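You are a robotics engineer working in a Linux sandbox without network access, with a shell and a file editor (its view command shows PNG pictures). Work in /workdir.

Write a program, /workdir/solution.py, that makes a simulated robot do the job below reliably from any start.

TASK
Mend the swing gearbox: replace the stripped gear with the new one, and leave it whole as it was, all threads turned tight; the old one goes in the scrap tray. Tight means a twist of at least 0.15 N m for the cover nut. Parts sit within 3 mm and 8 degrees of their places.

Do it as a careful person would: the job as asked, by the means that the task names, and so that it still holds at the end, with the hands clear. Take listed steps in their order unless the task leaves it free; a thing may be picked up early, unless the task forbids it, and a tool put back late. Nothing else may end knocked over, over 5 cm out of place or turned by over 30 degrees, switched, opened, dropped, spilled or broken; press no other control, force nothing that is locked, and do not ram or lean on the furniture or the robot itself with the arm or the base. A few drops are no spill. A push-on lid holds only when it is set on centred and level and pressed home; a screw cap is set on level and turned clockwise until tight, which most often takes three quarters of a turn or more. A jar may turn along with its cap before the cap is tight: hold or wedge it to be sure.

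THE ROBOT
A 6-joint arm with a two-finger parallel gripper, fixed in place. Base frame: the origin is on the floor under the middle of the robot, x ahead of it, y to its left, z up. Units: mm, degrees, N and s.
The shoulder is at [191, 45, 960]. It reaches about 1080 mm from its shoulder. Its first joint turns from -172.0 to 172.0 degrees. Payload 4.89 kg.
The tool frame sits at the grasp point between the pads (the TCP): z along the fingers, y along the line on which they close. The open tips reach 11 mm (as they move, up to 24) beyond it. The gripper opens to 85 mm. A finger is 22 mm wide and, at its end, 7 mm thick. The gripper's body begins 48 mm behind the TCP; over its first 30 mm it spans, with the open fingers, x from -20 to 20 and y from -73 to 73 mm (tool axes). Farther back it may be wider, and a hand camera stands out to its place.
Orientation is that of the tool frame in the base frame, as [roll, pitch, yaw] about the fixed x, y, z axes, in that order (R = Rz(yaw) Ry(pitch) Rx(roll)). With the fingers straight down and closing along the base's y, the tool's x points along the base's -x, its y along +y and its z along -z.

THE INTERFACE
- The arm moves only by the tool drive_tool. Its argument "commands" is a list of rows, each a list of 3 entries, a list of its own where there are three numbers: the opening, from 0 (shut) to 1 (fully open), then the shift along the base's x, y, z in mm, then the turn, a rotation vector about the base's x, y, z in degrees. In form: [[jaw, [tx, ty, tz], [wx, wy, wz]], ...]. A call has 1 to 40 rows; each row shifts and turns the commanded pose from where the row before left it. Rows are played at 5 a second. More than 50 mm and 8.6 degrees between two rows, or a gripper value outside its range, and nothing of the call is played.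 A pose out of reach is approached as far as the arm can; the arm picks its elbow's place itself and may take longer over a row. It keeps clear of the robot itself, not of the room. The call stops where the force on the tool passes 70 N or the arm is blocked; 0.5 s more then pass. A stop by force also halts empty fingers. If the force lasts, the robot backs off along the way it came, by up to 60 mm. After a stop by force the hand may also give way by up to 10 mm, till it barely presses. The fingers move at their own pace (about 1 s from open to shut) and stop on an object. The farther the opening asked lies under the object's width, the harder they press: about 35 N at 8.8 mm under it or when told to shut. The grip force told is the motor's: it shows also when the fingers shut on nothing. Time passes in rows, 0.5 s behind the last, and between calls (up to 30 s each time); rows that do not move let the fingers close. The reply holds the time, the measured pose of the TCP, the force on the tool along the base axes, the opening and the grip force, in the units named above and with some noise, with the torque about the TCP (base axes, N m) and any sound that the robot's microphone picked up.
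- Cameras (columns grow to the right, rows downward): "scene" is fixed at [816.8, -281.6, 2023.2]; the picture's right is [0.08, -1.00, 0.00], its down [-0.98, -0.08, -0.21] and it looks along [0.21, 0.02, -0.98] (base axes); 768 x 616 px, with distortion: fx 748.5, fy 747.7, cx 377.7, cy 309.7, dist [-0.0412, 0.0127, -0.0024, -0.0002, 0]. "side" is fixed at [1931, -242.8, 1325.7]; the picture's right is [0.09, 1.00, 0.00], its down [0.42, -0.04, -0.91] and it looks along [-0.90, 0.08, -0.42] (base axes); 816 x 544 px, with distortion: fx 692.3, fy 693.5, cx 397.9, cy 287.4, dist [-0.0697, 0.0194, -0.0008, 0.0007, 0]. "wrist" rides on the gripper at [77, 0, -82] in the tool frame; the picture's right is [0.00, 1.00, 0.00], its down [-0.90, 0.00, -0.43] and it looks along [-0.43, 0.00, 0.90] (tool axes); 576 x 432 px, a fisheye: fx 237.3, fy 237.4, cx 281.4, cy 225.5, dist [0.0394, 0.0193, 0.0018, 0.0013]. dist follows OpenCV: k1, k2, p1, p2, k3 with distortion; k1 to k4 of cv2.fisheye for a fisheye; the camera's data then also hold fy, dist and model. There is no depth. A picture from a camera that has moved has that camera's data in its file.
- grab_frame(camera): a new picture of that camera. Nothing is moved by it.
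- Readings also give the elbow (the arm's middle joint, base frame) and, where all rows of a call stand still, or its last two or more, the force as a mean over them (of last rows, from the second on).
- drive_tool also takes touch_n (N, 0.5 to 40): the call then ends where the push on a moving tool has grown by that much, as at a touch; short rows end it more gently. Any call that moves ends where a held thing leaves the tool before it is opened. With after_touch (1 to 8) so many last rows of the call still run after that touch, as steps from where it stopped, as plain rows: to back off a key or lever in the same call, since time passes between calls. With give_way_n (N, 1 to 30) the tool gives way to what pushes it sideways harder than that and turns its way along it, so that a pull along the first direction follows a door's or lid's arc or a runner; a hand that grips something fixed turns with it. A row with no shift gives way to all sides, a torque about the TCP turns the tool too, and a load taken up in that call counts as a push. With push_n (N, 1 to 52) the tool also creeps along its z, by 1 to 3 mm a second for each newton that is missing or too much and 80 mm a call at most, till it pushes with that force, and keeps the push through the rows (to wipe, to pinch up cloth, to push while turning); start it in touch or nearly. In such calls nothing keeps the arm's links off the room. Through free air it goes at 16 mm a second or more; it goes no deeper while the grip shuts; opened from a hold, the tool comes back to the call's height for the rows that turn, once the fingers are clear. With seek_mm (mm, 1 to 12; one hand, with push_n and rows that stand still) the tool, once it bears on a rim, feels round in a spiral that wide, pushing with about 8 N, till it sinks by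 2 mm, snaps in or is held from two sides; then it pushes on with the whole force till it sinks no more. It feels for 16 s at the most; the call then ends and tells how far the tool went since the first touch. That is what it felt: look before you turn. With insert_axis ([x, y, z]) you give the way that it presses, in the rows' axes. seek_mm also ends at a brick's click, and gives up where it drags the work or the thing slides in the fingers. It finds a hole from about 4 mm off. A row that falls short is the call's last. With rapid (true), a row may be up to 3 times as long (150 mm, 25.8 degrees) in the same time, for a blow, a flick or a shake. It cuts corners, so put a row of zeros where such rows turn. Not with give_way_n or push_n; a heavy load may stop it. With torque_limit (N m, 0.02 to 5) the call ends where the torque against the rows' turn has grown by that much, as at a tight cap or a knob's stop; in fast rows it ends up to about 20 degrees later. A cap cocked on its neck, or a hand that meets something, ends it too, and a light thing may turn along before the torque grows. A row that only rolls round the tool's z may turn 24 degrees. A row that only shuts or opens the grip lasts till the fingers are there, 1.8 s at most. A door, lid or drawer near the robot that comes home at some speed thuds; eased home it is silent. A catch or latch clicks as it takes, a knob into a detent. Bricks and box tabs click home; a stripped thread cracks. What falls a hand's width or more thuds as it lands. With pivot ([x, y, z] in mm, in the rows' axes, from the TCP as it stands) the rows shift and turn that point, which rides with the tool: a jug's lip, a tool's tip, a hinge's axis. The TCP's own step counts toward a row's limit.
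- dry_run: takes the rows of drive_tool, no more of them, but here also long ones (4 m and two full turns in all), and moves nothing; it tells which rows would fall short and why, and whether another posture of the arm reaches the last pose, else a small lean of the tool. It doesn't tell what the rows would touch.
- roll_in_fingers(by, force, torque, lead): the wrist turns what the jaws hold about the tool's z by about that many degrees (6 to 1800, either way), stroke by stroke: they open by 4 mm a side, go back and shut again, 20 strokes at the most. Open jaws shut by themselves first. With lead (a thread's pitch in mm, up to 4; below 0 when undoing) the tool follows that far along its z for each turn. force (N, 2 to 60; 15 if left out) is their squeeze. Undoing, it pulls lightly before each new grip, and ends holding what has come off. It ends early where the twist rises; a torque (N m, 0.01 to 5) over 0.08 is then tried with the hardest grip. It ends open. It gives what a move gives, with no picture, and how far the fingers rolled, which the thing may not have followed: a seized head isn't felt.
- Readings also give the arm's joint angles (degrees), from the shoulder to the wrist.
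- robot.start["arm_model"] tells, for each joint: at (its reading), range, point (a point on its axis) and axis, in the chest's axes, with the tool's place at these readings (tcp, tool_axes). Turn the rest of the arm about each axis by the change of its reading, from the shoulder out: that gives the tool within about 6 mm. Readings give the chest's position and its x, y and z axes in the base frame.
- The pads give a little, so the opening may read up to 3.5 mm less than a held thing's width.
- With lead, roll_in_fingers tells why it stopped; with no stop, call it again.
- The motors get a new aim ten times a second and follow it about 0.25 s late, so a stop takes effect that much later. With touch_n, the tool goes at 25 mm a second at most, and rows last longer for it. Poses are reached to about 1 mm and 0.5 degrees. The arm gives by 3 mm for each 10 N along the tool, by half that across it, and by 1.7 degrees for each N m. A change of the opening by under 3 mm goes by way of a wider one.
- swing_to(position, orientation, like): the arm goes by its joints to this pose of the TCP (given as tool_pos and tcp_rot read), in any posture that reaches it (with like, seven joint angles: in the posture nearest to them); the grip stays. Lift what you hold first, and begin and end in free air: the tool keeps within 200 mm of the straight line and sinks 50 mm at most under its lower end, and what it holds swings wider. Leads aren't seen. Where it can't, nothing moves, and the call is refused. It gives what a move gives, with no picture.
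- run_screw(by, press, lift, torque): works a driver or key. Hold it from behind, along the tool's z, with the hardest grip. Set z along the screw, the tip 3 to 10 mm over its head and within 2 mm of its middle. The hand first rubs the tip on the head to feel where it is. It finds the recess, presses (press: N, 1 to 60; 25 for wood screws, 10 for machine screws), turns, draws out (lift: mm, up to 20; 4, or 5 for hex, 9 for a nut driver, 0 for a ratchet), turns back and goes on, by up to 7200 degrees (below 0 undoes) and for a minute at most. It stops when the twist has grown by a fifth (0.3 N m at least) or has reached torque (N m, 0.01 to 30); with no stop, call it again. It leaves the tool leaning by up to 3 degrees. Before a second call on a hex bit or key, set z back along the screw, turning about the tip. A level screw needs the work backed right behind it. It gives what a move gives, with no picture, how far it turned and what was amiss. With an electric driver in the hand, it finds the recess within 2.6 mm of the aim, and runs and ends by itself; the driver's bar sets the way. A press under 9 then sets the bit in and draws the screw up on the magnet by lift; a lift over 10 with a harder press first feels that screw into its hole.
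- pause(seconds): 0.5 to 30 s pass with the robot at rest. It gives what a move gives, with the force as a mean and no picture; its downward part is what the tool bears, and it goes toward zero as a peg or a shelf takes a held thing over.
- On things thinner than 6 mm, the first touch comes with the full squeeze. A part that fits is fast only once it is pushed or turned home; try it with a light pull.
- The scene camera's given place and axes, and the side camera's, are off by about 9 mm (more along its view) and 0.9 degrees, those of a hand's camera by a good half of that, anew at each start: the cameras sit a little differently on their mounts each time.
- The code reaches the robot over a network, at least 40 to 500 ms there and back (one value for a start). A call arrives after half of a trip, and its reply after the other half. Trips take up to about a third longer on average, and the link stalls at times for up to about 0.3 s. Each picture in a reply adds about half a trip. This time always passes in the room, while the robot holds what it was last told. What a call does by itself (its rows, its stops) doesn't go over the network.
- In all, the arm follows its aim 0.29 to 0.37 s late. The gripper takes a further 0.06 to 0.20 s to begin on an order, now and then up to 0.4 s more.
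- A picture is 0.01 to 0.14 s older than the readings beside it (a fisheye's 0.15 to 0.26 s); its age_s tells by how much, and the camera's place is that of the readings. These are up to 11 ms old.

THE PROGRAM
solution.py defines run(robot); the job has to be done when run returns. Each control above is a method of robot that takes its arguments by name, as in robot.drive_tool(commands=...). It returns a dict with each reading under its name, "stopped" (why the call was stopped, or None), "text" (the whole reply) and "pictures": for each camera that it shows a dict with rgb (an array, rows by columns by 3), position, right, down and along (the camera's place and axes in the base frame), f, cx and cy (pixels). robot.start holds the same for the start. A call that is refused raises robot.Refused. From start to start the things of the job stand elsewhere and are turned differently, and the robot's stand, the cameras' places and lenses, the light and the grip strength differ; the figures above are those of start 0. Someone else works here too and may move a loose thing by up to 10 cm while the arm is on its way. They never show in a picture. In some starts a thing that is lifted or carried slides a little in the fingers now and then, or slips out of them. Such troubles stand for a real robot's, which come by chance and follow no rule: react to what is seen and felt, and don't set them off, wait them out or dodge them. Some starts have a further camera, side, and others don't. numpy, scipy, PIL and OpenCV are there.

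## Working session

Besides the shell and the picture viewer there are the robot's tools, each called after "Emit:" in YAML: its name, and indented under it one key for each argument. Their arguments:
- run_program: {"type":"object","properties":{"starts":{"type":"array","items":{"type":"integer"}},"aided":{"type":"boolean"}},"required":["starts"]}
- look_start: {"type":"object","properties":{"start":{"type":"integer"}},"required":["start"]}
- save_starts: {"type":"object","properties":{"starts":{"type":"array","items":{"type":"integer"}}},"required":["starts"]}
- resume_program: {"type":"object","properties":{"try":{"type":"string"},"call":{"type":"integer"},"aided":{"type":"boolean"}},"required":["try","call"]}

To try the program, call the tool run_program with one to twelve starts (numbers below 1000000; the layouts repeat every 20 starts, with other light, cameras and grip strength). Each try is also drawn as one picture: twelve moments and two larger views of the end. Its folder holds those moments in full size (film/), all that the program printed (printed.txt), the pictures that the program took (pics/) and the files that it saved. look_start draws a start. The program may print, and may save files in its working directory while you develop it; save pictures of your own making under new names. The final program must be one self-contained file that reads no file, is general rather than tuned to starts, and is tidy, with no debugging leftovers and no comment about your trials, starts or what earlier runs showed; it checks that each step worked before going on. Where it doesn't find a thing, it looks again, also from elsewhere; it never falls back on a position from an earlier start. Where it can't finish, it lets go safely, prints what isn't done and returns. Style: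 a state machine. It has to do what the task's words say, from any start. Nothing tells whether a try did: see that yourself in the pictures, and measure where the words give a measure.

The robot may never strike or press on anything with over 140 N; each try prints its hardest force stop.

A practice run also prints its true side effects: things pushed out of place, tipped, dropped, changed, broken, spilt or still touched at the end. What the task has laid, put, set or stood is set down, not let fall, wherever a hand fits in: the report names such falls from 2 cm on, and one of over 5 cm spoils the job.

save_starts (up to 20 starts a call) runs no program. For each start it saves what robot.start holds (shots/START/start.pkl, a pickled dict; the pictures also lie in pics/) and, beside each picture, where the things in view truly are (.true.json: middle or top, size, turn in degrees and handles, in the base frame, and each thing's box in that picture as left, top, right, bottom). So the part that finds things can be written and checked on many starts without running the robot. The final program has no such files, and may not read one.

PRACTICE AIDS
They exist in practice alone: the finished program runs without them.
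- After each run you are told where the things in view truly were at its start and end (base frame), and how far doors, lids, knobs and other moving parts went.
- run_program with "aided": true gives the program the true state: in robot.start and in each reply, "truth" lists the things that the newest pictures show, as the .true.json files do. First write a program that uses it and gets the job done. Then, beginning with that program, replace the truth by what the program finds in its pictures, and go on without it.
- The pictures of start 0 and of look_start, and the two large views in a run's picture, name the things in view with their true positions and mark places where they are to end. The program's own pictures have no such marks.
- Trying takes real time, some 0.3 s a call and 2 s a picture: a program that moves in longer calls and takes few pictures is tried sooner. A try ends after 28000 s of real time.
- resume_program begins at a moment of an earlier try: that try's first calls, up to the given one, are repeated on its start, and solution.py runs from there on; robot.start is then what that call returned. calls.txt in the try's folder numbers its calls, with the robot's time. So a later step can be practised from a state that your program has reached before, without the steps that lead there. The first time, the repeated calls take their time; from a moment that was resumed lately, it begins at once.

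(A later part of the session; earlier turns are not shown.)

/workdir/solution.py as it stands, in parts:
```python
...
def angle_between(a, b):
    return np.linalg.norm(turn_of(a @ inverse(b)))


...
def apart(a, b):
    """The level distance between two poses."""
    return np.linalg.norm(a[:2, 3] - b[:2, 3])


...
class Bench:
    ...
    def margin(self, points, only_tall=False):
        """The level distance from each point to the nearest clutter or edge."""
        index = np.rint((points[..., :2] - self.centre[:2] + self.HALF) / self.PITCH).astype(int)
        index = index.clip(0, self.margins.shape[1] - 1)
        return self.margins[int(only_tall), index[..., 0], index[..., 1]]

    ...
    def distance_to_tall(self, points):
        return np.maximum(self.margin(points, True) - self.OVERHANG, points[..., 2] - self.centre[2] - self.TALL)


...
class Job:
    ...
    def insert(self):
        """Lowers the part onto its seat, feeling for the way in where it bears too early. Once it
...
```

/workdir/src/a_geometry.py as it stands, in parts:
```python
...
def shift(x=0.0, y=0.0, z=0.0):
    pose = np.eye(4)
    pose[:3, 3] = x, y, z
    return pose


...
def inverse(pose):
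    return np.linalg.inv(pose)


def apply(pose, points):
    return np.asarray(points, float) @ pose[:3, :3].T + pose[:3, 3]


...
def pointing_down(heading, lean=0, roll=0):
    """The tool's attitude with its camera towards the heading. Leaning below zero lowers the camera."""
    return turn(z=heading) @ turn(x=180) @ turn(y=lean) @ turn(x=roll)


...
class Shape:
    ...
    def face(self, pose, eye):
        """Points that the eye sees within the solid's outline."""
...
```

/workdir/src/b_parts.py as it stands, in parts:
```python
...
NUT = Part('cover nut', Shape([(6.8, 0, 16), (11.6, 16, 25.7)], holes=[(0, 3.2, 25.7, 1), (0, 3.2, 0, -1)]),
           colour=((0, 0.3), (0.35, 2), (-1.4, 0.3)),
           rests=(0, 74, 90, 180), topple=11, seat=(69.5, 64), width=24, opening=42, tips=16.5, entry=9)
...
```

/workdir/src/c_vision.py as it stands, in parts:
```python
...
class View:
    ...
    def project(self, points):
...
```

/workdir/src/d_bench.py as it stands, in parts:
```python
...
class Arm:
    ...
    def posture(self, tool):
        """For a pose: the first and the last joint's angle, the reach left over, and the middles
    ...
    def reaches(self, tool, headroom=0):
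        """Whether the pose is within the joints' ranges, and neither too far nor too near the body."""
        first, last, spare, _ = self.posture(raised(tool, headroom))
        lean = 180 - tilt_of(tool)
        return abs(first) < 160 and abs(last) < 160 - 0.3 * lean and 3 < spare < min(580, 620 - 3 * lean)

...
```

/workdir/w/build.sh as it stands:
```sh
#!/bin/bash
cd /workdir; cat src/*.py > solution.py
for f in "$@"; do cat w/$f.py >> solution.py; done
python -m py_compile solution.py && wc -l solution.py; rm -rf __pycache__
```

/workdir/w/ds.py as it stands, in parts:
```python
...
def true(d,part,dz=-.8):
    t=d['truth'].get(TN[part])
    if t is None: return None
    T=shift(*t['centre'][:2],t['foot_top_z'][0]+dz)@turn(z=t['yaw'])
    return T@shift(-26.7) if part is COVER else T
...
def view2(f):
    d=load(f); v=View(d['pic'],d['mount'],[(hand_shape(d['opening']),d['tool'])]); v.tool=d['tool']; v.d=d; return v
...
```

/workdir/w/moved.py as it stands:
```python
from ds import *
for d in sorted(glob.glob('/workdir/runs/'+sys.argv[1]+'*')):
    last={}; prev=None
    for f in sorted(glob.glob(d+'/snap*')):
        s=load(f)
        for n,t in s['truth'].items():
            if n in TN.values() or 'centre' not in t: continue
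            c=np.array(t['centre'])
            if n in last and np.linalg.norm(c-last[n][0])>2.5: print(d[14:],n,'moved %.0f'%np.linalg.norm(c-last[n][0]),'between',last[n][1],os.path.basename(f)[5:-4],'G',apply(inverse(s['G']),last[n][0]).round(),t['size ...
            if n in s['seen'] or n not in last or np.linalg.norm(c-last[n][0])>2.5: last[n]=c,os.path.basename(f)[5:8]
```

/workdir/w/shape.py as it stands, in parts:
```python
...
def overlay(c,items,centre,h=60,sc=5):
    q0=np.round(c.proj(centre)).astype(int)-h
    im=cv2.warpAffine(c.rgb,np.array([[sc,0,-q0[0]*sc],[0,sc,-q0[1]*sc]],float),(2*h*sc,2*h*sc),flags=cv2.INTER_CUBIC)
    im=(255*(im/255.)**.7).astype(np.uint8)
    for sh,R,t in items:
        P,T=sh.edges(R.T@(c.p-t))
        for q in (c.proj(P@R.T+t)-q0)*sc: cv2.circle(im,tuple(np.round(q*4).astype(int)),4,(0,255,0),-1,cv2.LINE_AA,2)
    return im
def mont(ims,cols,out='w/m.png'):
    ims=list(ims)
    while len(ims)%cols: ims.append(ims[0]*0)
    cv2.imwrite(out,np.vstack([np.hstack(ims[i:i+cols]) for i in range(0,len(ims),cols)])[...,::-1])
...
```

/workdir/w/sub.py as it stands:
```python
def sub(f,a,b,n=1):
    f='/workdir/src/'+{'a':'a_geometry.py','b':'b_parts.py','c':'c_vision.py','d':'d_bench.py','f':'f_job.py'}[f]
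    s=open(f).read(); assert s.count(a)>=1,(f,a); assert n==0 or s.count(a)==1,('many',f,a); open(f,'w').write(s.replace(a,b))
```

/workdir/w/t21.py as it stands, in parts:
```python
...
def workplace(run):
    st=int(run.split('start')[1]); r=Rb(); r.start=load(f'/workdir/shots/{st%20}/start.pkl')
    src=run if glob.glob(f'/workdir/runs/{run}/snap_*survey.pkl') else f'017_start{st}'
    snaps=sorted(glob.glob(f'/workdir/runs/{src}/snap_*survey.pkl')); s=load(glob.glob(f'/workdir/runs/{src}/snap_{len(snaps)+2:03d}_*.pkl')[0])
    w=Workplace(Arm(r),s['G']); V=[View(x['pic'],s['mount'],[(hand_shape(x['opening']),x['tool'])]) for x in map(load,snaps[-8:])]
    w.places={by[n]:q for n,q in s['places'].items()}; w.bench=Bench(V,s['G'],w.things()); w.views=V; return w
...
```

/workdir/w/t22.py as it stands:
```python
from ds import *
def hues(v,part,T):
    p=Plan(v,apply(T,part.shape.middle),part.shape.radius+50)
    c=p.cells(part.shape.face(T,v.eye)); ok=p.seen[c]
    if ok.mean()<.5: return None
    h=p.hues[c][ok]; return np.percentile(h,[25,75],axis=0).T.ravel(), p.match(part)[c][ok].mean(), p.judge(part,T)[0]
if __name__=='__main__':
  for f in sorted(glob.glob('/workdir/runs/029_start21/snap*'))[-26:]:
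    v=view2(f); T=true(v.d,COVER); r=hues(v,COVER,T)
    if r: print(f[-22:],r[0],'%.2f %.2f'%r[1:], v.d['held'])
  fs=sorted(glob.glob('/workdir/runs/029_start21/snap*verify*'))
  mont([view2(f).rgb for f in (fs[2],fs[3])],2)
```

Emit:
run_program:
  starts: [60,63,73,77,78,61,67,68]
  aided: true

```text
start 60: the program ran to its end; ended at 1010 s after 301 calls; force stops 0; side effects: none; picture: runs/043_start60/film.png
truly, at the start (base frame, mm): new gear middle [804.0, -396.0, 774.0], turned -167.0 degrees; gearbox cover middle [828.0, -212.0, 828.0], turned 45.0 degrees; cover nut middle [858.0, -182.0, 837.0], turned 45.0 degrees; swing knob middle [809.0, -231.0, 855.0], turned 45.0 degrees; scrap top [932.0, -127.0, 764.0], turned 118.0 degrees; insulating tape middle [601.0, -134.0, 769.0], turned -135.0 degrees; cream fan top cover middle [403.0, 75.0, 817.0], turned -65.0 degrees
truly, at the end (base frame, mm): new gear middle [828.0, -211.0, 818.0], turned -154.0 degrees; gearbox cover middle [828.0, -212.0, 828.0], turned 45.0 degrees; cover nut middle [858.0, -182.0, 837.0], turned -61.0 degrees; swing knob middle [809.0, -230.0, 855.0], turned 45.0 degrees; stripped gear middle [933.0, -126.0, 778.0], turned 45.0 degrees; scrap top [932.0, -127.0, 764.0], turned 118.0 degrees; wire brush middle [810.0, -60.0, 780.0], turned -138.0 degrees; scrap tray middle [932.0, -127.0, 771.0], turned 118.0 degrees; insulating tape middle [601.0, -134.0, 769.0], turned -135.0 degrees; paint brush middle [792.0, 14.0, 768.0], turned -127.0 degrees; woven basket middle [620.0, 52.0, 809.0], turned -135.0 degrees
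truly, parts that move: tare key slides from 0 (shut) to 2 (open) mm: -0 at the start, -0 to -0 on the way, -0 at the end
The new gear slipped.
The cover nut slipped.
The gearbox is mended.
time 1010.1 cpu 31 pics 77 calls 301

start 63: the program ran to its end; ended at 1529 s after 570 calls; force stops 0; side effects: none; picture: runs/043_start63/film.png
truly, at the start (base frame, mm): new gear middle [346.0, -638.0, 774.0], turned 161.0 degrees; clutch spindle middle [358.0, -535.0, 829.0], turned 0.0 degrees; gearbox cover middle [385.0, -535.0, 828.0], turned 0.0 degrees; cover nut middle [428.0, -535.0, 837.0], turned 0.0 degrees; swing knob middle [358.0, -535.0, 855.0], turned 0.0 degrees; scrap top [537.0, -560.0, 764.0], turned 3.0 degrees; paint brush middle [520.0, -350.0, 768.0], turned -172.0 degrees; wire brush middle [480.0, -415.0, 780.0], turned 177.0 degrees; woven basket middle [425.0, -202.0, 809.0], turned 180.0 degrees; fan canopy middle [717.0, -265.0, 785.0], turned 180.0 degrees; bunch of burnt copper wire middle [759.0, -134.0, 879.0], turned 180.0 degrees; steel mesh middle [600.0, -180.0, 762.0], turned 180.0 degrees; scrap tray middle [537.0, -560.0, 771.0], turned 3.0 degrees; turn counter middle [758.0, -159.0, 827.0], turned to 0.0 degrees (shut 0.0, open 360.0); bunch of burnt copper wire middle [759.0, -97.0, 879.0], turned 90.0 degrees; bunch of burnt copper wire middle [797.0, -134.0, 879.0], turned -90.0 degrees
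truly, at the end (base frame, mm): new gear middle [386.0, -535.0, 818.0], turned 141.0 degrees; clutch spindle middle [358.0, -535.0, 829.0], turned 25.0 degrees; gearbox cover middle [385.0, -535.0, 828.0], turned 0.0 degrees; cover nut middle [428.0, -535.0, 837.0], turned -82.0 degrees; swing knob middle [358.0, -535.0, 855.0], turned -8.0 degrees; stripped gear middle [536.0, -560.0, 778.0], turned 0.0 degrees; scrap top [537.0, -560.0, 764.0], turned 3.0 degrees; wire brush middle [480.0, -414.0, 780.0], turned 175.0 degrees; scrap tray middle [537.0, -560.0, 771.0], turned 3.0 degrees; insulating tape middle [280.0, -320.0, 769.0], turned 180.0 degrees; paint brush middle [520.0, -350.0, 768.0], turned -172.0 degrees; woven basket middle [425.0, -202.0, 809.0], turned 180.0 degrees
truly, parts that move: turn counter turns from 0 (shut) to 360 (open) degrees: 0 at the start, 0 to 0 on the way, 0 at the end; tare key slides from 0 (shut) to 2 (open) mm: -0 at the start, -0 to -0 on the way, -0 at the end
The knob slipped.
The cover nut is not seen where it was.
The cover nut is not seen where it was.
The cover nut is not seen where it was.
The stripped gear slipped.
The new gear slipped.
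The clutch spindle slipped.
The hand did not get through.
The hand did not get through.
The hand did not get through.
The hand did not get through.
The hand did not get through.
The hand did not get through.
The clutch spindle cannot stand there.
The hand did not get through.
The hand did not get through.
The cover nut is not seen where it was.
The cover nut is not seen where it was.
The cover nut slipped.
The cover nut is not seen where it was.
The gearbox is mended.
time 1528.8 cpu 172 pics 166 calls 570

start 73: the program ran to its end; ended at 915 s after 340 calls; force stops 0; side effects: none; picture: runs/043_start73/film.png
truly, at the start (base frame, mm): new gear middle [958.0, -203.0, 774.0], turned 47.0 degrees; gearbox cover middle [898.0, -141.0, 828.0], turned 45.0 degrees; cover nut middle [928.0, -111.0, 837.0], turned 45.0 degrees; swing knob middle [879.0, -160.0, 855.0], turned 45.0 degrees; scrap top [1023.0, -52.0, 764.0], turned 48.0 degrees; cream fan top cover middle [474.0, 146.0, 817.0], turned -65.0 degrees; insulating tape middle [672.0, -64.0, 769.0], turned -135.0 degrees; woven basket middle [691.0, 122.0, 809.0], turned -135.0 degrees; cream fan stator middle [474.0, 146.0, 837.0], turned -65.0 degrees; cream fan bottom cover middle [474.0, 146.0, 778.0], turned -65.0 degrees; wire brush middle [880.0, 11.0, 780.0], turned -138.0 degrees; paint brush middle [863.0, 85.0, 768.0], turned -127.0 degrees; steel bush middle [577.0, 328.0, 770.0], turned -135.0 degrees
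truly, at the end (base frame, mm): new gear middle [899.0, -141.0, 818.0], turned 52.0 degrees; gearbox cover middle [898.0, -141.0, 828.0], turned 45.0 degrees; cover nut middle [928.0, -111.0, 837.0], turned 134.0 degrees; swing knob middle [879.0, -160.0, 855.0], turned 46.0 degrees; stripped gear middle [1023.0, -52.0, 778.0], turned 30.0 degrees; scrap top [1023.0, -52.0, 764.0], turned 48.0 degrees; wire brush middle [880.0, 11.0, 780.0], turned -138.0 degrees; scrap tray middle [1023.0, -52.0, 771.0], turned 48.0 degrees; insulating tape middle [672.0, -64.0, 769.0], turned -135.0 degrees; paint brush middle [863.0, 85.0, 768.0], turned -127.0 degrees; woven basket middle [691.0, 122.0, 809.0], turned -135.0 degrees
truly, parts that move: tare key slides from 0 (shut) to 2 (open) mm: -0 at the start, -0 to -0 on the way, -0 at the end
The cover nut slipped.
The knob slipped.
The gearbox is mended.
time 915.2 cpu 32 pics 88 calls 340

start 77: the program ran to its end; ended at 1290 s after 495 calls; force stops 0; side effects: none; picture: runs/043_start77/film.png
truly, at the start (base frame, mm): new gear middle [784.0, -213.0, 774.0], turned -108.0 degrees; gearbox cover middle [722.0, -106.0, 828.0], turned 45.0 degrees; cover nut middle [752.0, -76.0, 837.0], turned 45.0 degrees; swing knob middle [703.0, -125.0, 855.0], turned 45.0 degrees; scrap top [837.0, -112.0, 764.0], turned -116.0 degrees; insulating tape middle [495.0, -28.0, 769.0], turned -135.0 degrees; wire brush middle [704.0, 46.0, 780.0], turned -138.0 degrees; woven basket middle [514.0, 158.0, 809.0], turned -135.0 degrees; paint brush middle [686.0, 120.0, 768.0], turned -127.0 degrees
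truly, at the end (base frame, mm): new gear middle [722.0, -105.0, 818.0], turned 26.0 degrees; gearbox cover middle [721.0, -105.0, 828.0], turned 45.0 degrees; cover nut middle [752.0, -76.0, 837.0], turned -35.0 degrees; swing knob middle [703.0, -124.0, 855.0], turned -6.0 degrees; stripped gear middle [839.0, -110.0, 778.0], turned 95.0 degrees; scrap top [837.0, -112.0, 764.0], turned -116.0 degrees; wire brush middle [704.0, 46.0, 780.0], turned -138.0 degrees; scrap tray middle [837.0, -112.0, 771.0], turned -116.0 degrees; insulating tape middle [495.0, -28.0, 769.0], turned -135.0 degrees; paint brush middle [686.0, 120.0, 768.0], turned -127.0 degrees; woven basket middle [514.0, 158.0, 809.0], turned -135.0 degrees; gearbox leaflet middle [1030.0, 137.0, 892.0], turned 48.0 degrees
truly, parts that move: tare key slides from 0 (shut) to 2 (open) mm: -0 at the start, -0 to -0 on the way, -0 at the end
The knob slipped.
The stripped gear slipped.
The hand did not get through.
The new gear slipped.
The new gear is not seen where it was.
The new gear cannot stand there.
The clutch spindle slipped.
The cover nut slipped.
The gearbox is mended.
time 1289.8 cpu 116 pics 133 calls 495

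start 78: the program ran to its end; ended at 1220 s after 407 calls; force stops 0; side effects: none; picture: runs/043_start78/film.png
truly, at the start (base frame, mm): new gear middle [877.0, -223.0, 774.0], turned -131.0 degrees; gearbox cover middle [828.0, -141.0, 828.0], turned 45.0 degrees; cover nut middle [858.0, -111.0, 837.0], turned 45.0 degrees; swing knob middle [809.0, -160.0, 855.0], turned 45.0 degrees; scrap top [952.0, -51.0, 764.0], turned 48.0 degrees; insulating tape middle [601.0, -64.0, 769.0], turned -135.0 degrees; woven basket middle [620.0, 122.0, 809.0], turned -135.0 degrees; cream fan top cover middle [403.0, 146.0, 817.0], turned -65.0 degrees; wire brush middle [810.0, 11.0, 780.0], turned -138.0 degrees; cream fan stator middle [403.0, 146.0, 837.0], turned -65.0 degrees; cream fan bottom cover middle [403.0, 146.0, 778.0], turned -65.0 degrees; paint brush middle [792.0, 85.0, 768.0], turned -127.0 degrees
truly, at the end (base frame, mm): new gear middle [828.0, -140.0, 818.0], turned -83.0 degrees; gearbox cover middle [827.0, -141.0, 828.0], turned 45.0 degrees; cover nut middle [858.0, -111.0, 837.0], turned 6.0 degrees; swing knob middle [809.0, -160.0, 855.0], turned -105.0 degrees; stripped gear middle [953.0, -50.0, 778.0], turned 45.0 degrees; scrap top [952.0, -51.0, 764.0], turned 48.0 degrees; wire brush middle [810.0, 11.0, 780.0], turned -138.0 degrees; scrap tray middle [952.0, -51.0, 771.0], turned 48.0 degrees; insulating tape middle [601.0, -64.0, 769.0], turned -135.0 degrees; paint brush middle [792.0, 85.0, 768.0], turned -127.0 degrees; woven basket middle [620.0, 122.0, 809.0], turned -135.0 degrees
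truly, parts that move: tare key slides from 0 (shut) to 2 (open) mm: -0 at the start, -0 to -0 on the way, -0 at the end; top drawer slides from 0 (shut) to 340 (open) mm: 12 at the start, 12 to 12 on the way, 12 at the end
The knob slipped.
The cover nut slipped.
The clutch spindle slipped.
The new gear slipped.
The cover nut slipped.
The knob slipped.
The gearbox is mended.
time 1220.1 cpu 67 pics 110 calls 407

start 61: the program ran to its end; ended at 1238 s after 416 calls; force stops 0; side effects: none; picture: runs/043_start61/film.png
truly, at the start (base frame, mm): new gear middle [831.0, -193.0, 774.0], turned 103.0 degrees; gearbox cover middle [757.0, -141.0, 828.0], turned 45.0 degrees; cover nut middle [787.0, -111.0, 837.0], turned 45.0 degrees; swing knob middle [738.0, -160.0, 855.0], turned 45.0 degrees; scrap top [882.0, -51.0, 764.0], turned 48.0 degrees; insulating tape middle [530.0, -64.0, 769.0], turned -135.0 degrees
truly, at the end (base frame, mm): new gear middle [758.0, -140.0, 818.0], turned 156.0 degrees; gearbox cover middle [757.0, -141.0, 828.0], turned 45.0 degrees; cover nut middle [787.0, -111.0, 837.0], turned 19.0 degrees; swing knob middle [738.0, -160.0, 855.0], turned 45.0 degrees; stripped gear middle [882.0, -51.0, 778.0], turned 45.0 degrees; scrap top [882.0, -51.0, 764.0], turned 48.0 degrees; wire brush middle [739.0, 11.0, 780.0], turned -138.0 degrees; scrap tray middle [882.0, -51.0, 771.0], turned 48.0 degrees; insulating tape middle [530.0, -64.0, 769.0], turned -135.0 degrees; paint brush middle [721.0, 85.0, 768.0], turned -127.0 degrees; woven basket middle [549.0, 122.0, 809.0], turned -135.0 degrees
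truly, parts that move: tare key slides from 0 (shut) to 2 (open) mm: -0 at the start, -0 to -0 on the way, -0 at the end
The cover nut slipped.
The stripped gear slipped.
The new gear slipped.
The cover nut slipped.
The knob slipped.
The gearbox is mended.
time 1237.6 cpu 65 pics 108 calls 416

start 67: the program ran to its end; ended at 1767 s after 682 calls; force stops 0; side effects: none; picture: runs/043_start67/film.png
truly, at the start (base frame, mm): new gear middle [843.0, -148.0, 774.0], turned -19.0 degrees; clutch spindle middle [703.0, -125.0, 829.0], turned 45.0 degrees; gearbox cover middle [722.0, -106.0, 828.0], turned 45.0 degrees; cover nut middle [752.0, -76.0, 837.0], turned 45.0 degrees; swing knob middle [703.0, -125.0, 855.0], turned 45.0 degrees; scrap top [846.0, -16.0, 764.0], turned 48.0 degrees; insulating tape middle [495.0, -28.0, 769.0], turned -135.0 degrees; wire brush middle [704.0, 46.0, 780.0], turned -138.0 degrees
truly, at the end (base frame, mm): new gear middle [722.0, -105.0, 818.0], turned -22.0 degrees; clutch spindle middle [702.0, -125.0, 829.0], turned 165.0 degrees; gearbox cover middle [721.0, -106.0, 828.0], turned 45.0 degrees; cover nut middle [752.0, -76.0, 837.0], turned 17.0 degrees; swing knob middle [702.0, -125.0, 855.0], turned 143.0 degrees; stripped gear middle [847.0, -15.0, 778.0], turned -132.0 degrees; scrap top [846.0, -16.0, 764.0], turned 48.0 degrees; wire brush middle [702.0, 53.0, 780.0], turned -136.0 degrees; scrap tray middle [846.0, -16.0, 771.0], turned 48.0 degrees; insulating tape middle [495.0, -28.0, 769.0], turned -135.0 degrees; paint brush middle [686.0, 120.0, 768.0], turned -127.0 degrees; woven basket middle [514.0, 158.0, 809.0], turned -135.0 degrees
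truly, parts that move: tare key slides from 0 (shut) to 2 (open) mm: -0 at the start, -0 to -0 on the way, -0 at the end; turn counter turns from 0 (shut) to 360 (open) degrees: 0 at the start, 0 to 0 on the way, 0 at the end
The knob slipped.
The knob cannot stand there.
The knob slipped.
The knob cannot stand there.
The clutch spindle slipped.
The stripped gear slipped.
The stripped gear is not seen where it was.
The stripped gear slipped.
The clutch spindle slipped.
The clutch spindle slipped.
The gearbox is mended.
time 1766.5 cpu 183 pics 202 calls 682

start 68: the program ran to its end; ended at 1054 s after 382 calls; force stops 0; side effects: none; picture: runs/043_start68/film.png
truly, at the start (base frame, mm): new gear middle [740.0, 243.0, 774.0], turned -168.0 degrees; gearbox cover middle [635.0, 385.0, 828.0], turned 90.0 degrees; cover nut middle [635.0, 428.0, 837.0], turned 90.0 degrees; swing knob middle [635.0, 358.0, 855.0], turned 90.0 degrees; scrap top [660.0, 537.0, 764.0], turned 93.0 degrees; woven basket middle [302.0, 425.0, 809.0], turned -90.0 degrees; wire brush middle [515.0, 480.0, 780.0], turned -93.0 degrees; insulating tape middle [420.0, 280.0, 769.0], turned -90.0 degrees; paint brush middle [450.0, 520.0, 768.0], turned -82.0 degrees; steel mesh middle [280.0, 600.0, 762.0], turned -90.0 degrees; cream fan top cover middle [132.0, 288.0, 817.0], turned -20.0 degrees; scrap tray middle [660.0, 537.0, 771.0], turned 93.0 degrees; cream fan stator middle [132.0, 288.0, 837.0], turned -20.0 degrees; cream fan bottom cover middle [132.0, 288.0, 778.0], turned -20.0 degrees
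truly, at the end (base frame, mm): new gear middle [635.0, 386.0, 818.0], turned 147.0 degrees; gearbox cover middle [635.0, 385.0, 828.0], turned 90.0 degrees; cover nut middle [635.0, 428.0, 837.0], turned 8.0 degrees; swing knob middle [635.0, 359.0, 855.0], turned 90.0 degrees; stripped gear middle [660.0, 539.0, 778.0], turned 81.0 degrees; scrap top [660.0, 537.0, 764.0], turned 93.0 degrees; wire brush middle [515.0, 480.0, 780.0], turned -93.0 degrees; scrap tray middle [660.0, 537.0, 771.0], turned 93.0 degrees; insulating tape middle [420.0, 280.0, 769.0], turned -90.0 degrees; paint brush middle [450.0, 520.0, 768.0], turned -82.0 degrees; woven basket middle [302.0, 425.0, 809.0], turned -90.0 degrees
truly, parts that move: tare key slides from 0 (shut) to 2 (open) mm: -0 at the start, -0 to -0 on the way, -0 at the end; turn counter turns from 0 (shut) to 360 (open) degrees: 0 at the start, 0 to 0 on the way, 0 at the end
The cover nut slipped.
The clutch spindle slipped.
The clutch spindle cannot stand there.
The clutch spindle slipped.
The gearbox is mended.
time 1053.8 cpu 69 pics 103 calls 382
```

```bash
cd /workdir/w; ./build.sh; python moved.py 043; grep -B2 "did not get through" ../runs/043_start63/log.txt ../runs/043_start77/log.txt -h | grep -v "^--\|!!" | cut -c1-230; grep -B1 "nut is not seen" ../runs/043_start63/log.txt | grep again | cut -c1-140; grep -B2 "nut is not seen" ../runs/043_start63/log.txt | grep SNAP
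```

```text
1532 solution.py
043_start67 wire brush moved 6 between 134 135_approach G [124. 120.  20.] [266.0, 30.0, 40.0]
    343 drive 6  t 911.1 p [ -20.9 -150.1  143. ] h -2/34 F [0.4, 0.7, -0.5] op 27.2 j7 117.6 
    344 drive 23  t 916.3 p [-146.5  128.4  141.8] h 28/60 F [0.0, 1.3, 0.0] op 27.2 j7 24.6 ["out of reach, approached as far as the arm can: row 22 (row 22: the arm would meet the robot's "]
== carry clutch spindle try 4 cpu 110
    346 drive 7  t 922.6 p [-144.   129.7  144.4] h 28/62 F [-0.5, -0.3, -0.3] op 27.2 j7 23.6 ["out of reach, approached as far as the arm can: row 3 (row 3: the arm would meet the robot's bo"]
== carry clutch spindle try 6 cpu 113
    348 drive 7  t 928.6 p [-146.8  128.6  160.5] h 27/62 F [-0.6, -0.3, -0.8] op 27.2 j7 23.7 ["out of reach, approached as far as the arm can: row 2 (row 2: the arm would meet the robot's bo"]
== carry clutch spindle try 8 cpu 116
    350 drive 9  t 934.8 p [-146.8  134.5  160.9] h 27/63 F [0.3, 0.1, -0.4] op 27.2 j7 22.8 ["out of reach, approached as far as the arm can: row 3 (row 3: the arm would meet the robot's bo"]
== carry clutch spindle try 10 cpu 119
    352 drive 8  t 941.0 p [-148.9  133.1  170.4] h 28/63 F [0.6, 0.1, -0.2] op 27.2 j7 22.1 ["out of reach, approached as far as the arm can: row 3 (row 3: the arm would meet the robot's bo"]
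== carry clutch spindle try 12 cpu 122
    354 drive 9  t 947.4 p [-149.6  138.   171.1] h 29/64 F [-0.1, 0.2, -0.5] op 27.2 j7 21.2 ["out of reach, approached as far as the arm can: row 3 (row 3: the arm would meet the robot's bo"]
== approach clutch spindle try 16 cpu 131
    370 drive 2  t 987.5 p [-183.   122.9   45.4] h 30/65 F [0.4, -0.7, 0.0] op 39.9 j7 18.0 ["out of reach, approached as far as the arm can: row 1 (row 1: the arm would meet the robot's bo"]
== approach clutch spindle try 18 cpu 132
    373 drive 2  t 991.1 p [-182.7  120.4   49.8] h 30/65 F [0.5, -0.3, -0.1] op 39.9 j7 18.1 ["out of reach, approached as far as the arm can: row 2 (row 2: the arm would meet the robot's bo"]
    163 drive 2  t 472.8 p [  8.2 -89.9  58.8] h -25/27 F [-0.3, -0.5, 0.0] op 58.7 j7 143.9 
    164 drive 7 {'touch_n': 6} t 474.5 p [  4.5 -87.9  51. ] h -25/27 F [-0.2, 0.0, 1.4] op 59.0 j7 143.7 ['stopped in row 5: the force on the tool changed by as much as was asked; the commanded pose now']
  again cover nut 0.40 [69.5 -0.  64. ] tilt 0.0 err [ 0.3 -0.4 -3.4] truetilt 0
  again cover nut 0.37 [69.5 -0.  64. ] tilt 0.0 err [ 0.3 -0.4 -3.4] truetilt 0
  again cover nut 0.21 [-118.7 -120.2    0. ] tilt 0.0 err [ 0.1  0.3 -1.4] truetilt 0
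  again cover nut 0.20 [-118.9 -120.4    0. ] tilt 0.0 err [-0.1  0.2 -1.4] truetilt 0
  again cover nut 0.20 [-118.8 -120.4    0. ] tilt 0.0 err [ 0.1  0.1 -1.4] truetilt 0
  again cover nut 0.26 [69.5 -0.  64. ] tilt 0.0 err [ 0.3 -0.4 -1.4] truetilt 0
    105 SNAP 33
    115 SNAP 38
    140 SNAP 43
    427 SNAP 121
    441 SNAP 128
    542 SNAP 157
```

```bash
cd /workdir/w; python - <<'E'
from t22 import *
ims=[]
for n in (33,43,128,157):
    f=glob.glob(f'/workdir/runs/043_start63/snap_{n:03d}*')[0]; v=view2(f); T=true(v.d,NUT); r=hues(v,NUT,T)
    print(n,r[0],'%.2f %.2f'%r[1:]); ims.append(overlay(v,[],apply(T,NUT.shape.middle),50,3))
    c=v.project(NUT.shape.face(T,v.eye)).round().astype(int); print(np.percentile(v.rgb[c[:,1],c[:,0]],[10,50,90],axis=0).tolist())
mont(ims,4)
from t21 import workplace,G
w=workplace('043_start63')
for p,h,l in (((-146.5,128.4,141.8),28,60),((-183,122.9,45.4),30,65),((-160,136,45),30,65)):
    T=w.gearbox@shift(*p)@pointing_down(h,l); a=w.arm.posture(T); print(a[:3],apply(inverse(w.arm.chest),a[3]).round().tolist(),620-3*l,w.arm.reaches(T))
E
sed -n '/^    355 /,/^    376 /p' ../runs/043_start63/log.txt | grep -v SNAP | cut -c1-120
```

```text
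33 [ 0.    0.1   0.    0.38 -0.33 -0.  ] 0.31 0.40
[[163.4, 126.6, 52.8], [255.0, 255.0, 250.0], [255.0, 255.0, 255.0]]
43 [ 0.    0.04 -0.    0.2  -0.17  0.  ] 0.25 0.20
[[183.0, 161.1, 88.5], [255.0, 254.0, 253.0], [255.0, 255.0, 255.0]]
128 [ 0.    0.04 -0.    0.22 -0.29  0.  ] 0.27 0.21
[[148.4, 133.8, 69.8], [255.0, 255.0, 253.0], [255.0, 255.0, 255.0]]
157 [ 0.    0.09  0.    0.24 -0.3  -0.  ] 0.27 0.29
[[170.6, 133.4, 60.400000000000006], [255.0, 255.0, 252.0], [255.0, 255.0, 255.0]]
(np.float64(-109.05067113018055), np.float64(42.915013039466146), np.float64(367.9916300424061)) [[27.0, -505.0, 62.0], [47.0, -447.0, 140.0], [-79.0, -403.0, 140.0]] 440 True
(np.float64(-112.79839202729953), np.float64(37.16729214234715), np.float64(356.11884517277497)) [[-14.0, -522.0, -54.0], [5.0, -476.0, 33.0], [-118.0, -424.0, 33.0]] 425 True
(np.float64(-110.92024868073725), np.float64(39.04543548890945), np.float64(373.455908831993)) [[9.0, -509.0, -54.0], [27.0, -461.0, 32.0], [-98.0, -413.0, 32.0]] 425 True
    355 drive 5  t 949.2 p [-149.1  138.1  202.9] h 29/64 F [-0.1, 0.1, 0.2] op 27.2 j7 21.2 
== carry clutch spindle try 14 cpu 125
    356 drive 21  t 957.6 p [  9.2 184.5 129.3] h 120/65 F [1.0, 0.5, 0.4] op 27.2 j7 -1.3 
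    357 drive 7  t 959.8 p [  7.5 183.4  56.4] h 120/65 F [-0.3, -0.4, -0.3] op 27.2 j7 -1.8 
  hold [38.3 -0.   5.9] [ -0.3 197.1  33.7] tilt 5.9 err [-0.   0.9 -2.6] truetilt 6
== set_down clutch spindle try 15 cpu 128
    359 drive 21 {'touch_n': 3} t 963.2 p [  8.2 184.2  37.2] h 120/65 F [0.3, 0.9, 1.1] op 27.2 j7 -1.6 ['stopped in ro
  hold [38.3 -0.   5.9] [  0.4 197.8  14.4] tilt 6.1 err [-0.3  0.7 -2.8] truetilt 6
!! The clutch spindle cannot stand there.
    361 drive 4  t 965.3 p [ 10.2 184.4  60.5] h 120/65 F [-0.2, 1.7, 0.0] op 27.2 j7 -1.1 
== carry clutch spindle try 15 cpu 128
    362 drive 3  t 969.9 p [ 10.6 183.8  94.2] h 120/65 F [0.7, -0.8, 0.0] op 27.2 j7 -1.1 
    363 drive 20  t 974.8 p [-155.5  137.    96.1] h 33/65 F [0.1, -0.1, 0.9] op 27.2 j7 18.0 ["out of reach, approached
    364 drive 5  t 976.6 p [-156.8  135.3   60.3] h 30/65 F [0.3, -0.2, -0.5] op 27.2 j7 19.2 
  hold [38.3 -0.   5.9] [-143.2  143.2   37.5] tilt 6.1 err [ 0.8  0.1 -2.7] truetilt 6
== set_down clutch spindle try 16 cpu 131
    366 drive 25 {'touch_n': 3} t 981.6 p [-157.8  135.4   21.7] h 30/65 F [0.4, -1.3, 1.1] op 27.2 j7 19.3 ['stopped in
  hold [38.3 -0.   5.9] [-144.2  143.3   -1. ] tilt 6.0 err [ 0.8  0.1 -3.3] truetilt 6
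== release clutch spindle try 16 cpu 131
    368 drive 1  t 983.4 p [-157.   135.8   21.6] h 30/65 F [-0.2, 0.7, -0.7] op 44.1 j7 19.3 
    369 drive 7  t 985.7 p [-181.6  122.4   35. ] h 30/65 F [0.5, 0.1, -0.2] op 44.1 j7 18.0 
== approach clutch spindle try 16 cpu 131
    370 drive 2  t 987.5 p [-183.   122.9   45.4] h 30/65 F [0.4, -0.7, 0.0] op 39.9 j7 18.0 ["out of reach, approached 
!! The hand did not get through.
== back_off clutch spindle try 17 cpu 131
    371 drive 5  t 988.5 p [-183.   122.9   45.4] h 30/65 F [-0.2, 1.0, 0.0] op 39.9 j7 18.0 ["out of reach, approached 
    372 drive 2  t 989.8 p [-181.8  120.6   35.4] h 30/65 F [0.3, 0.0, -0.4] op 39.9 j7 18.1 
== approach clutch spindle try 18 cpu 132
    373 drive 2  t 991.1 p [-182.7  120.4   49.8] h 30/65 F [0.5, -0.3, -0.1] op 39.9 j7 18.1 ["out of reach, approached
!! The hand did not get through.
== back_off clutch spindle try 19 cpu 132
    374 drive 5  t 992.2 p [-182.7  120.4   49.7] h 30/65 F [0.1, -0.1, -0.3] op 39.9 j7 18.0 ["out of reach, approached
    375 drive 3  t 993.7 p [-181.   120.3   34.9] h 30/65 F [0.0, 0.3, 0.9] op 39.9 j7 18.1 
== approach clutch spindle try 20 cpu 132
    376 drive 2  t 995.1 p [-180.5  119.8   53.7] h 30/65 F [-0.7, 0.2, 0.0] op 39.9 j7 18.2 ["out of reach, approached 
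```

View /workdir/w/m.png

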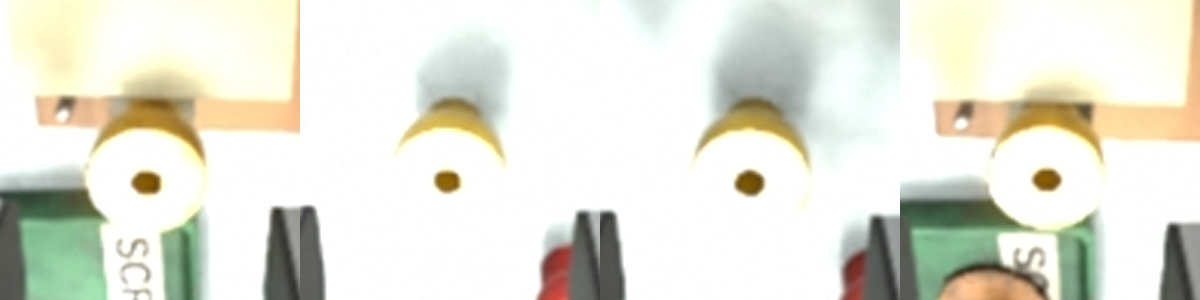

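```bash
cd /workdir/w; grep "sight cover nut\|again cover nut" ../runs/043_start63/log.txt | awk '{printf "%s:%s ",substr($1,1,1),$4}'; echo; for d in ../runs/043_*; do echo -n "$(basename $d): "; grep "^== " $d/log.txt | sed -E 's/== [a-z_]+ (.*) try ([0-9]+).*/\2 \1/' | sort -n | tail -1; done; grep -h "  sight" ../runs/043_*/log.txt | awk '{for(i=1;i<=NF;i++) if($i ~ /^-?[01]\.[0-9][0-9]$/){ if($i<0.53 && $i>0.28) print; break}}' | cut -c1-110 | head -30
```

```text
a:0.59 a:0.40 s:0.57 s:0.91 a:0.37 a:0.47 a:0.21 s:0.27 s:1.05 s:0.75 a:0.20 s:0.26 s:1.03 s:0.75 a:0.20 s:0.56 s:0.65 a:0.89 s:0.51 s:0.56 a:0.99 s:0.26 s:0.97 s:0.72 a:1.04 a:0.46 a:0.26 s:0.42 s:0.94 
043_start60: 6 cover nut
043_start61: 7 cover nut
043_start63: 22 clutch spindle
043_start67: 13 knob
043_start68: 6 clutch spindle
043_start73: 5 cover nut
043_start77: 9 new gear
043_start78: 5 knob
  sight new gear 0.41 [ -12.2 -102.4    0. ] tilt 0.0 err [ 0.6  0.2 -1.1] truetilt 0
  sight new gear 0.41 [ -12.2 -102.4    0. ] tilt 0.0 err [ 0.6  0.2 -1.1] truetilt 0
  sight new gear 0.41 [ -12.2 -102.3    0. ] tilt 0.0 err [ 0.6  0.3 -1.1] truetilt 0
  sight knob 0.50 [ -64.2 -127.     0. ] tilt 0.0 err [-3.3 -0.5  0.8] truetilt 82
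  sight new gear 0.41 [  2.1 167.6  20.9] tilt 122.0 err [142.2  20.1  -1.8] truetilt 0
  sight new gear 0.33 [27.6 -0.  50. ] tilt 0.0 err [ 156.3 -143.5   48.9] truetilt 0
  sight cover nut 0.51 [-126.3 -129.     6.7] tilt 74.0 err [-0.1 -0.5 -1. ] truetilt 74
  sight cover nut 0.42 [69.5 -0.  64. ] tilt 0.0 err [ 0.3 -0.4 -1.4] truetilt 0
  sight knob 0.49 [-118.4  143.4    7.6] tilt 82.0 err [ 0.2  0.6 -0.2] truetilt 82
  sight knob 0.49 [-41.9 118.6  20.5] tilt 126.0 err [0.7 0.3 4.8] truetilt 82
  sight knob 0.51 [-44.6 118.1   7.6] tilt 82.0 err [ 0.1  0.3 -0.2] truetilt 82
  sight stripped gear 0.44 [42.   7.4 70.8] tilt 3.7 err [-2.   0.4  6.6] truetilt 0
  sight stripped gear 0.43 [40.3  8.2 65. ] tilt 122.0 err [  6.7  -5.5 -20.8] truetilt 0
  sight stripped gear 0.37 [42.6  6.8 64.7] tilt 122.0 err [  7.9  -8.3 -21.1] truetilt 0
  sight stripped gear 0.44 [42.2  7.2 70.1] tilt 2.0 err [-0.8  1.   5.9] truetilt 0
  sight stripped gear 0.31 [42.6  3.8 58.3] tilt 24.1 err [-0.7  2.9 -7.1] truetilt 0
  sight stripped gear 0.39 [43.1  6.8 64.7] tilt 122.0 err [  0.8 -11.8 -21.1] truetilt 0
  sight stripped gear 0.35 [-29.7 -24.4  29. ] tilt 122.0 err [-70.7 -42.9 -56.8] truetilt 0
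  sight stripped gear 0.44 [ 20.2 125.6  20.9] tilt 122.0 err [-16.2 128.8 -64.9] truetilt 0
  sight stripped gear 0.36 [ 23.9 117.2  20.9] tilt 122.0 err [-18.5 122.5 -64.9] truetilt 0
  sight stripped gear 0.44 [ 82.9 128.   20.9] tilt 122.0 err [ 41.5 133.2 -64.9] truetilt 0 (old)
  sight stripped gear 0.29 [ 96.  121.1  20.9] tilt 122.0 err [ 54.9 126.2 -64.9] truetilt 0
  sight stripped gear 0.44 [40.5  8.2 64.9] tilt 122.0 err [  7.1  -5.4 -20.9] truetilt 0
  sight clutch spindle 0.40 [  93.4 -140.2   17.2] tilt 105.0 err [0.7 0.2 0.4] truetilt 105
  sight clutch spindle 0.48 [  93.  -139.9   17.2] tilt 105.0 err [0.3 0.4 0.4] truetilt 105
  sight clutch spindle 0.46 [  92.8 -140.1   17.2] tilt 105.0 err [0.  0.4 0.4] truetilt 105
  sight clutch spindle 0.41 [ 108.7 -145.9   17.2] tilt 105.0 err [0.5 0.4 0.4] truetilt 104
  sight cover nut 0.30 [ 97.7 147.3  11.6] tilt 90.0 err [144.6  -6.8   1.1] truetilt 74
  sight clutch spindle 0.44 [ -39.4 -128.4   17.2] tilt 105.0 err [ 0.4 -0.7  0.3] truetilt 104
  sight new gear 0.36 [-119.3   77.5   23.8] tilt 116.9 err [ 30.6 -87.6   2.9] truetilt 0
```

```bash
cd /workdir/w; python - <<'E'
from sub import sub
sub('d',"(apart(tools[k], bad) < 10 and angle_between(tools[k], bad) < 14)","(apart(tools[k], bad) < 60 and angle_between(tools[k], bad) < 17)")
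sub('d',"# poses that the tool could not get to","# poses that the tool could not get to in the present step")
sub('f',"""        self.steps.pop(0)
        self.tries = 0
""","""        self.steps.pop(0)
        self.work.barred.clear()
        self.tries = 0
""")
sub('d',"""        self.margins = np.stack([cv2.distanceTransform(free, cv2.DIST_L2, 5) - cv2.distanceTransform(1 - free, cv2.DIST_L2, 5)
                                 for free in (bare, bare | near)]) * self.PITCH
""","""        depth = functools.partial(cv2.distanceTransform, distanceType=cv2.DIST_L2, maskSize=5)
        self.margins = np.stack([depth(free) - depth(1 - free) for free in (bare, bare | near)]) * self.PITCH
""")
E
python - <<'E'
import os; os.chdir('/workdir/w')
import sys; sys.path.insert(0,'.')
from t21 import *
w=workplace('043_start63'); print(w.bench.margins.shape,[ (round(float(w.bench.margin(apply(w.gearbox,p)))),round(float(w.bench.distance_to_tall(apply(w.gearbox,p))))) for p in ((0,-110,10),(66,240,90),(0,180,20))])
E
./build.sh; grep -n -i "truth\|pickle\|open(\|debug\|start [0-9]" ../solution.py
```

```text
(2, 221, 221) [(3, 339), (3, -18), (20, 48)]
1533 solution.py
```

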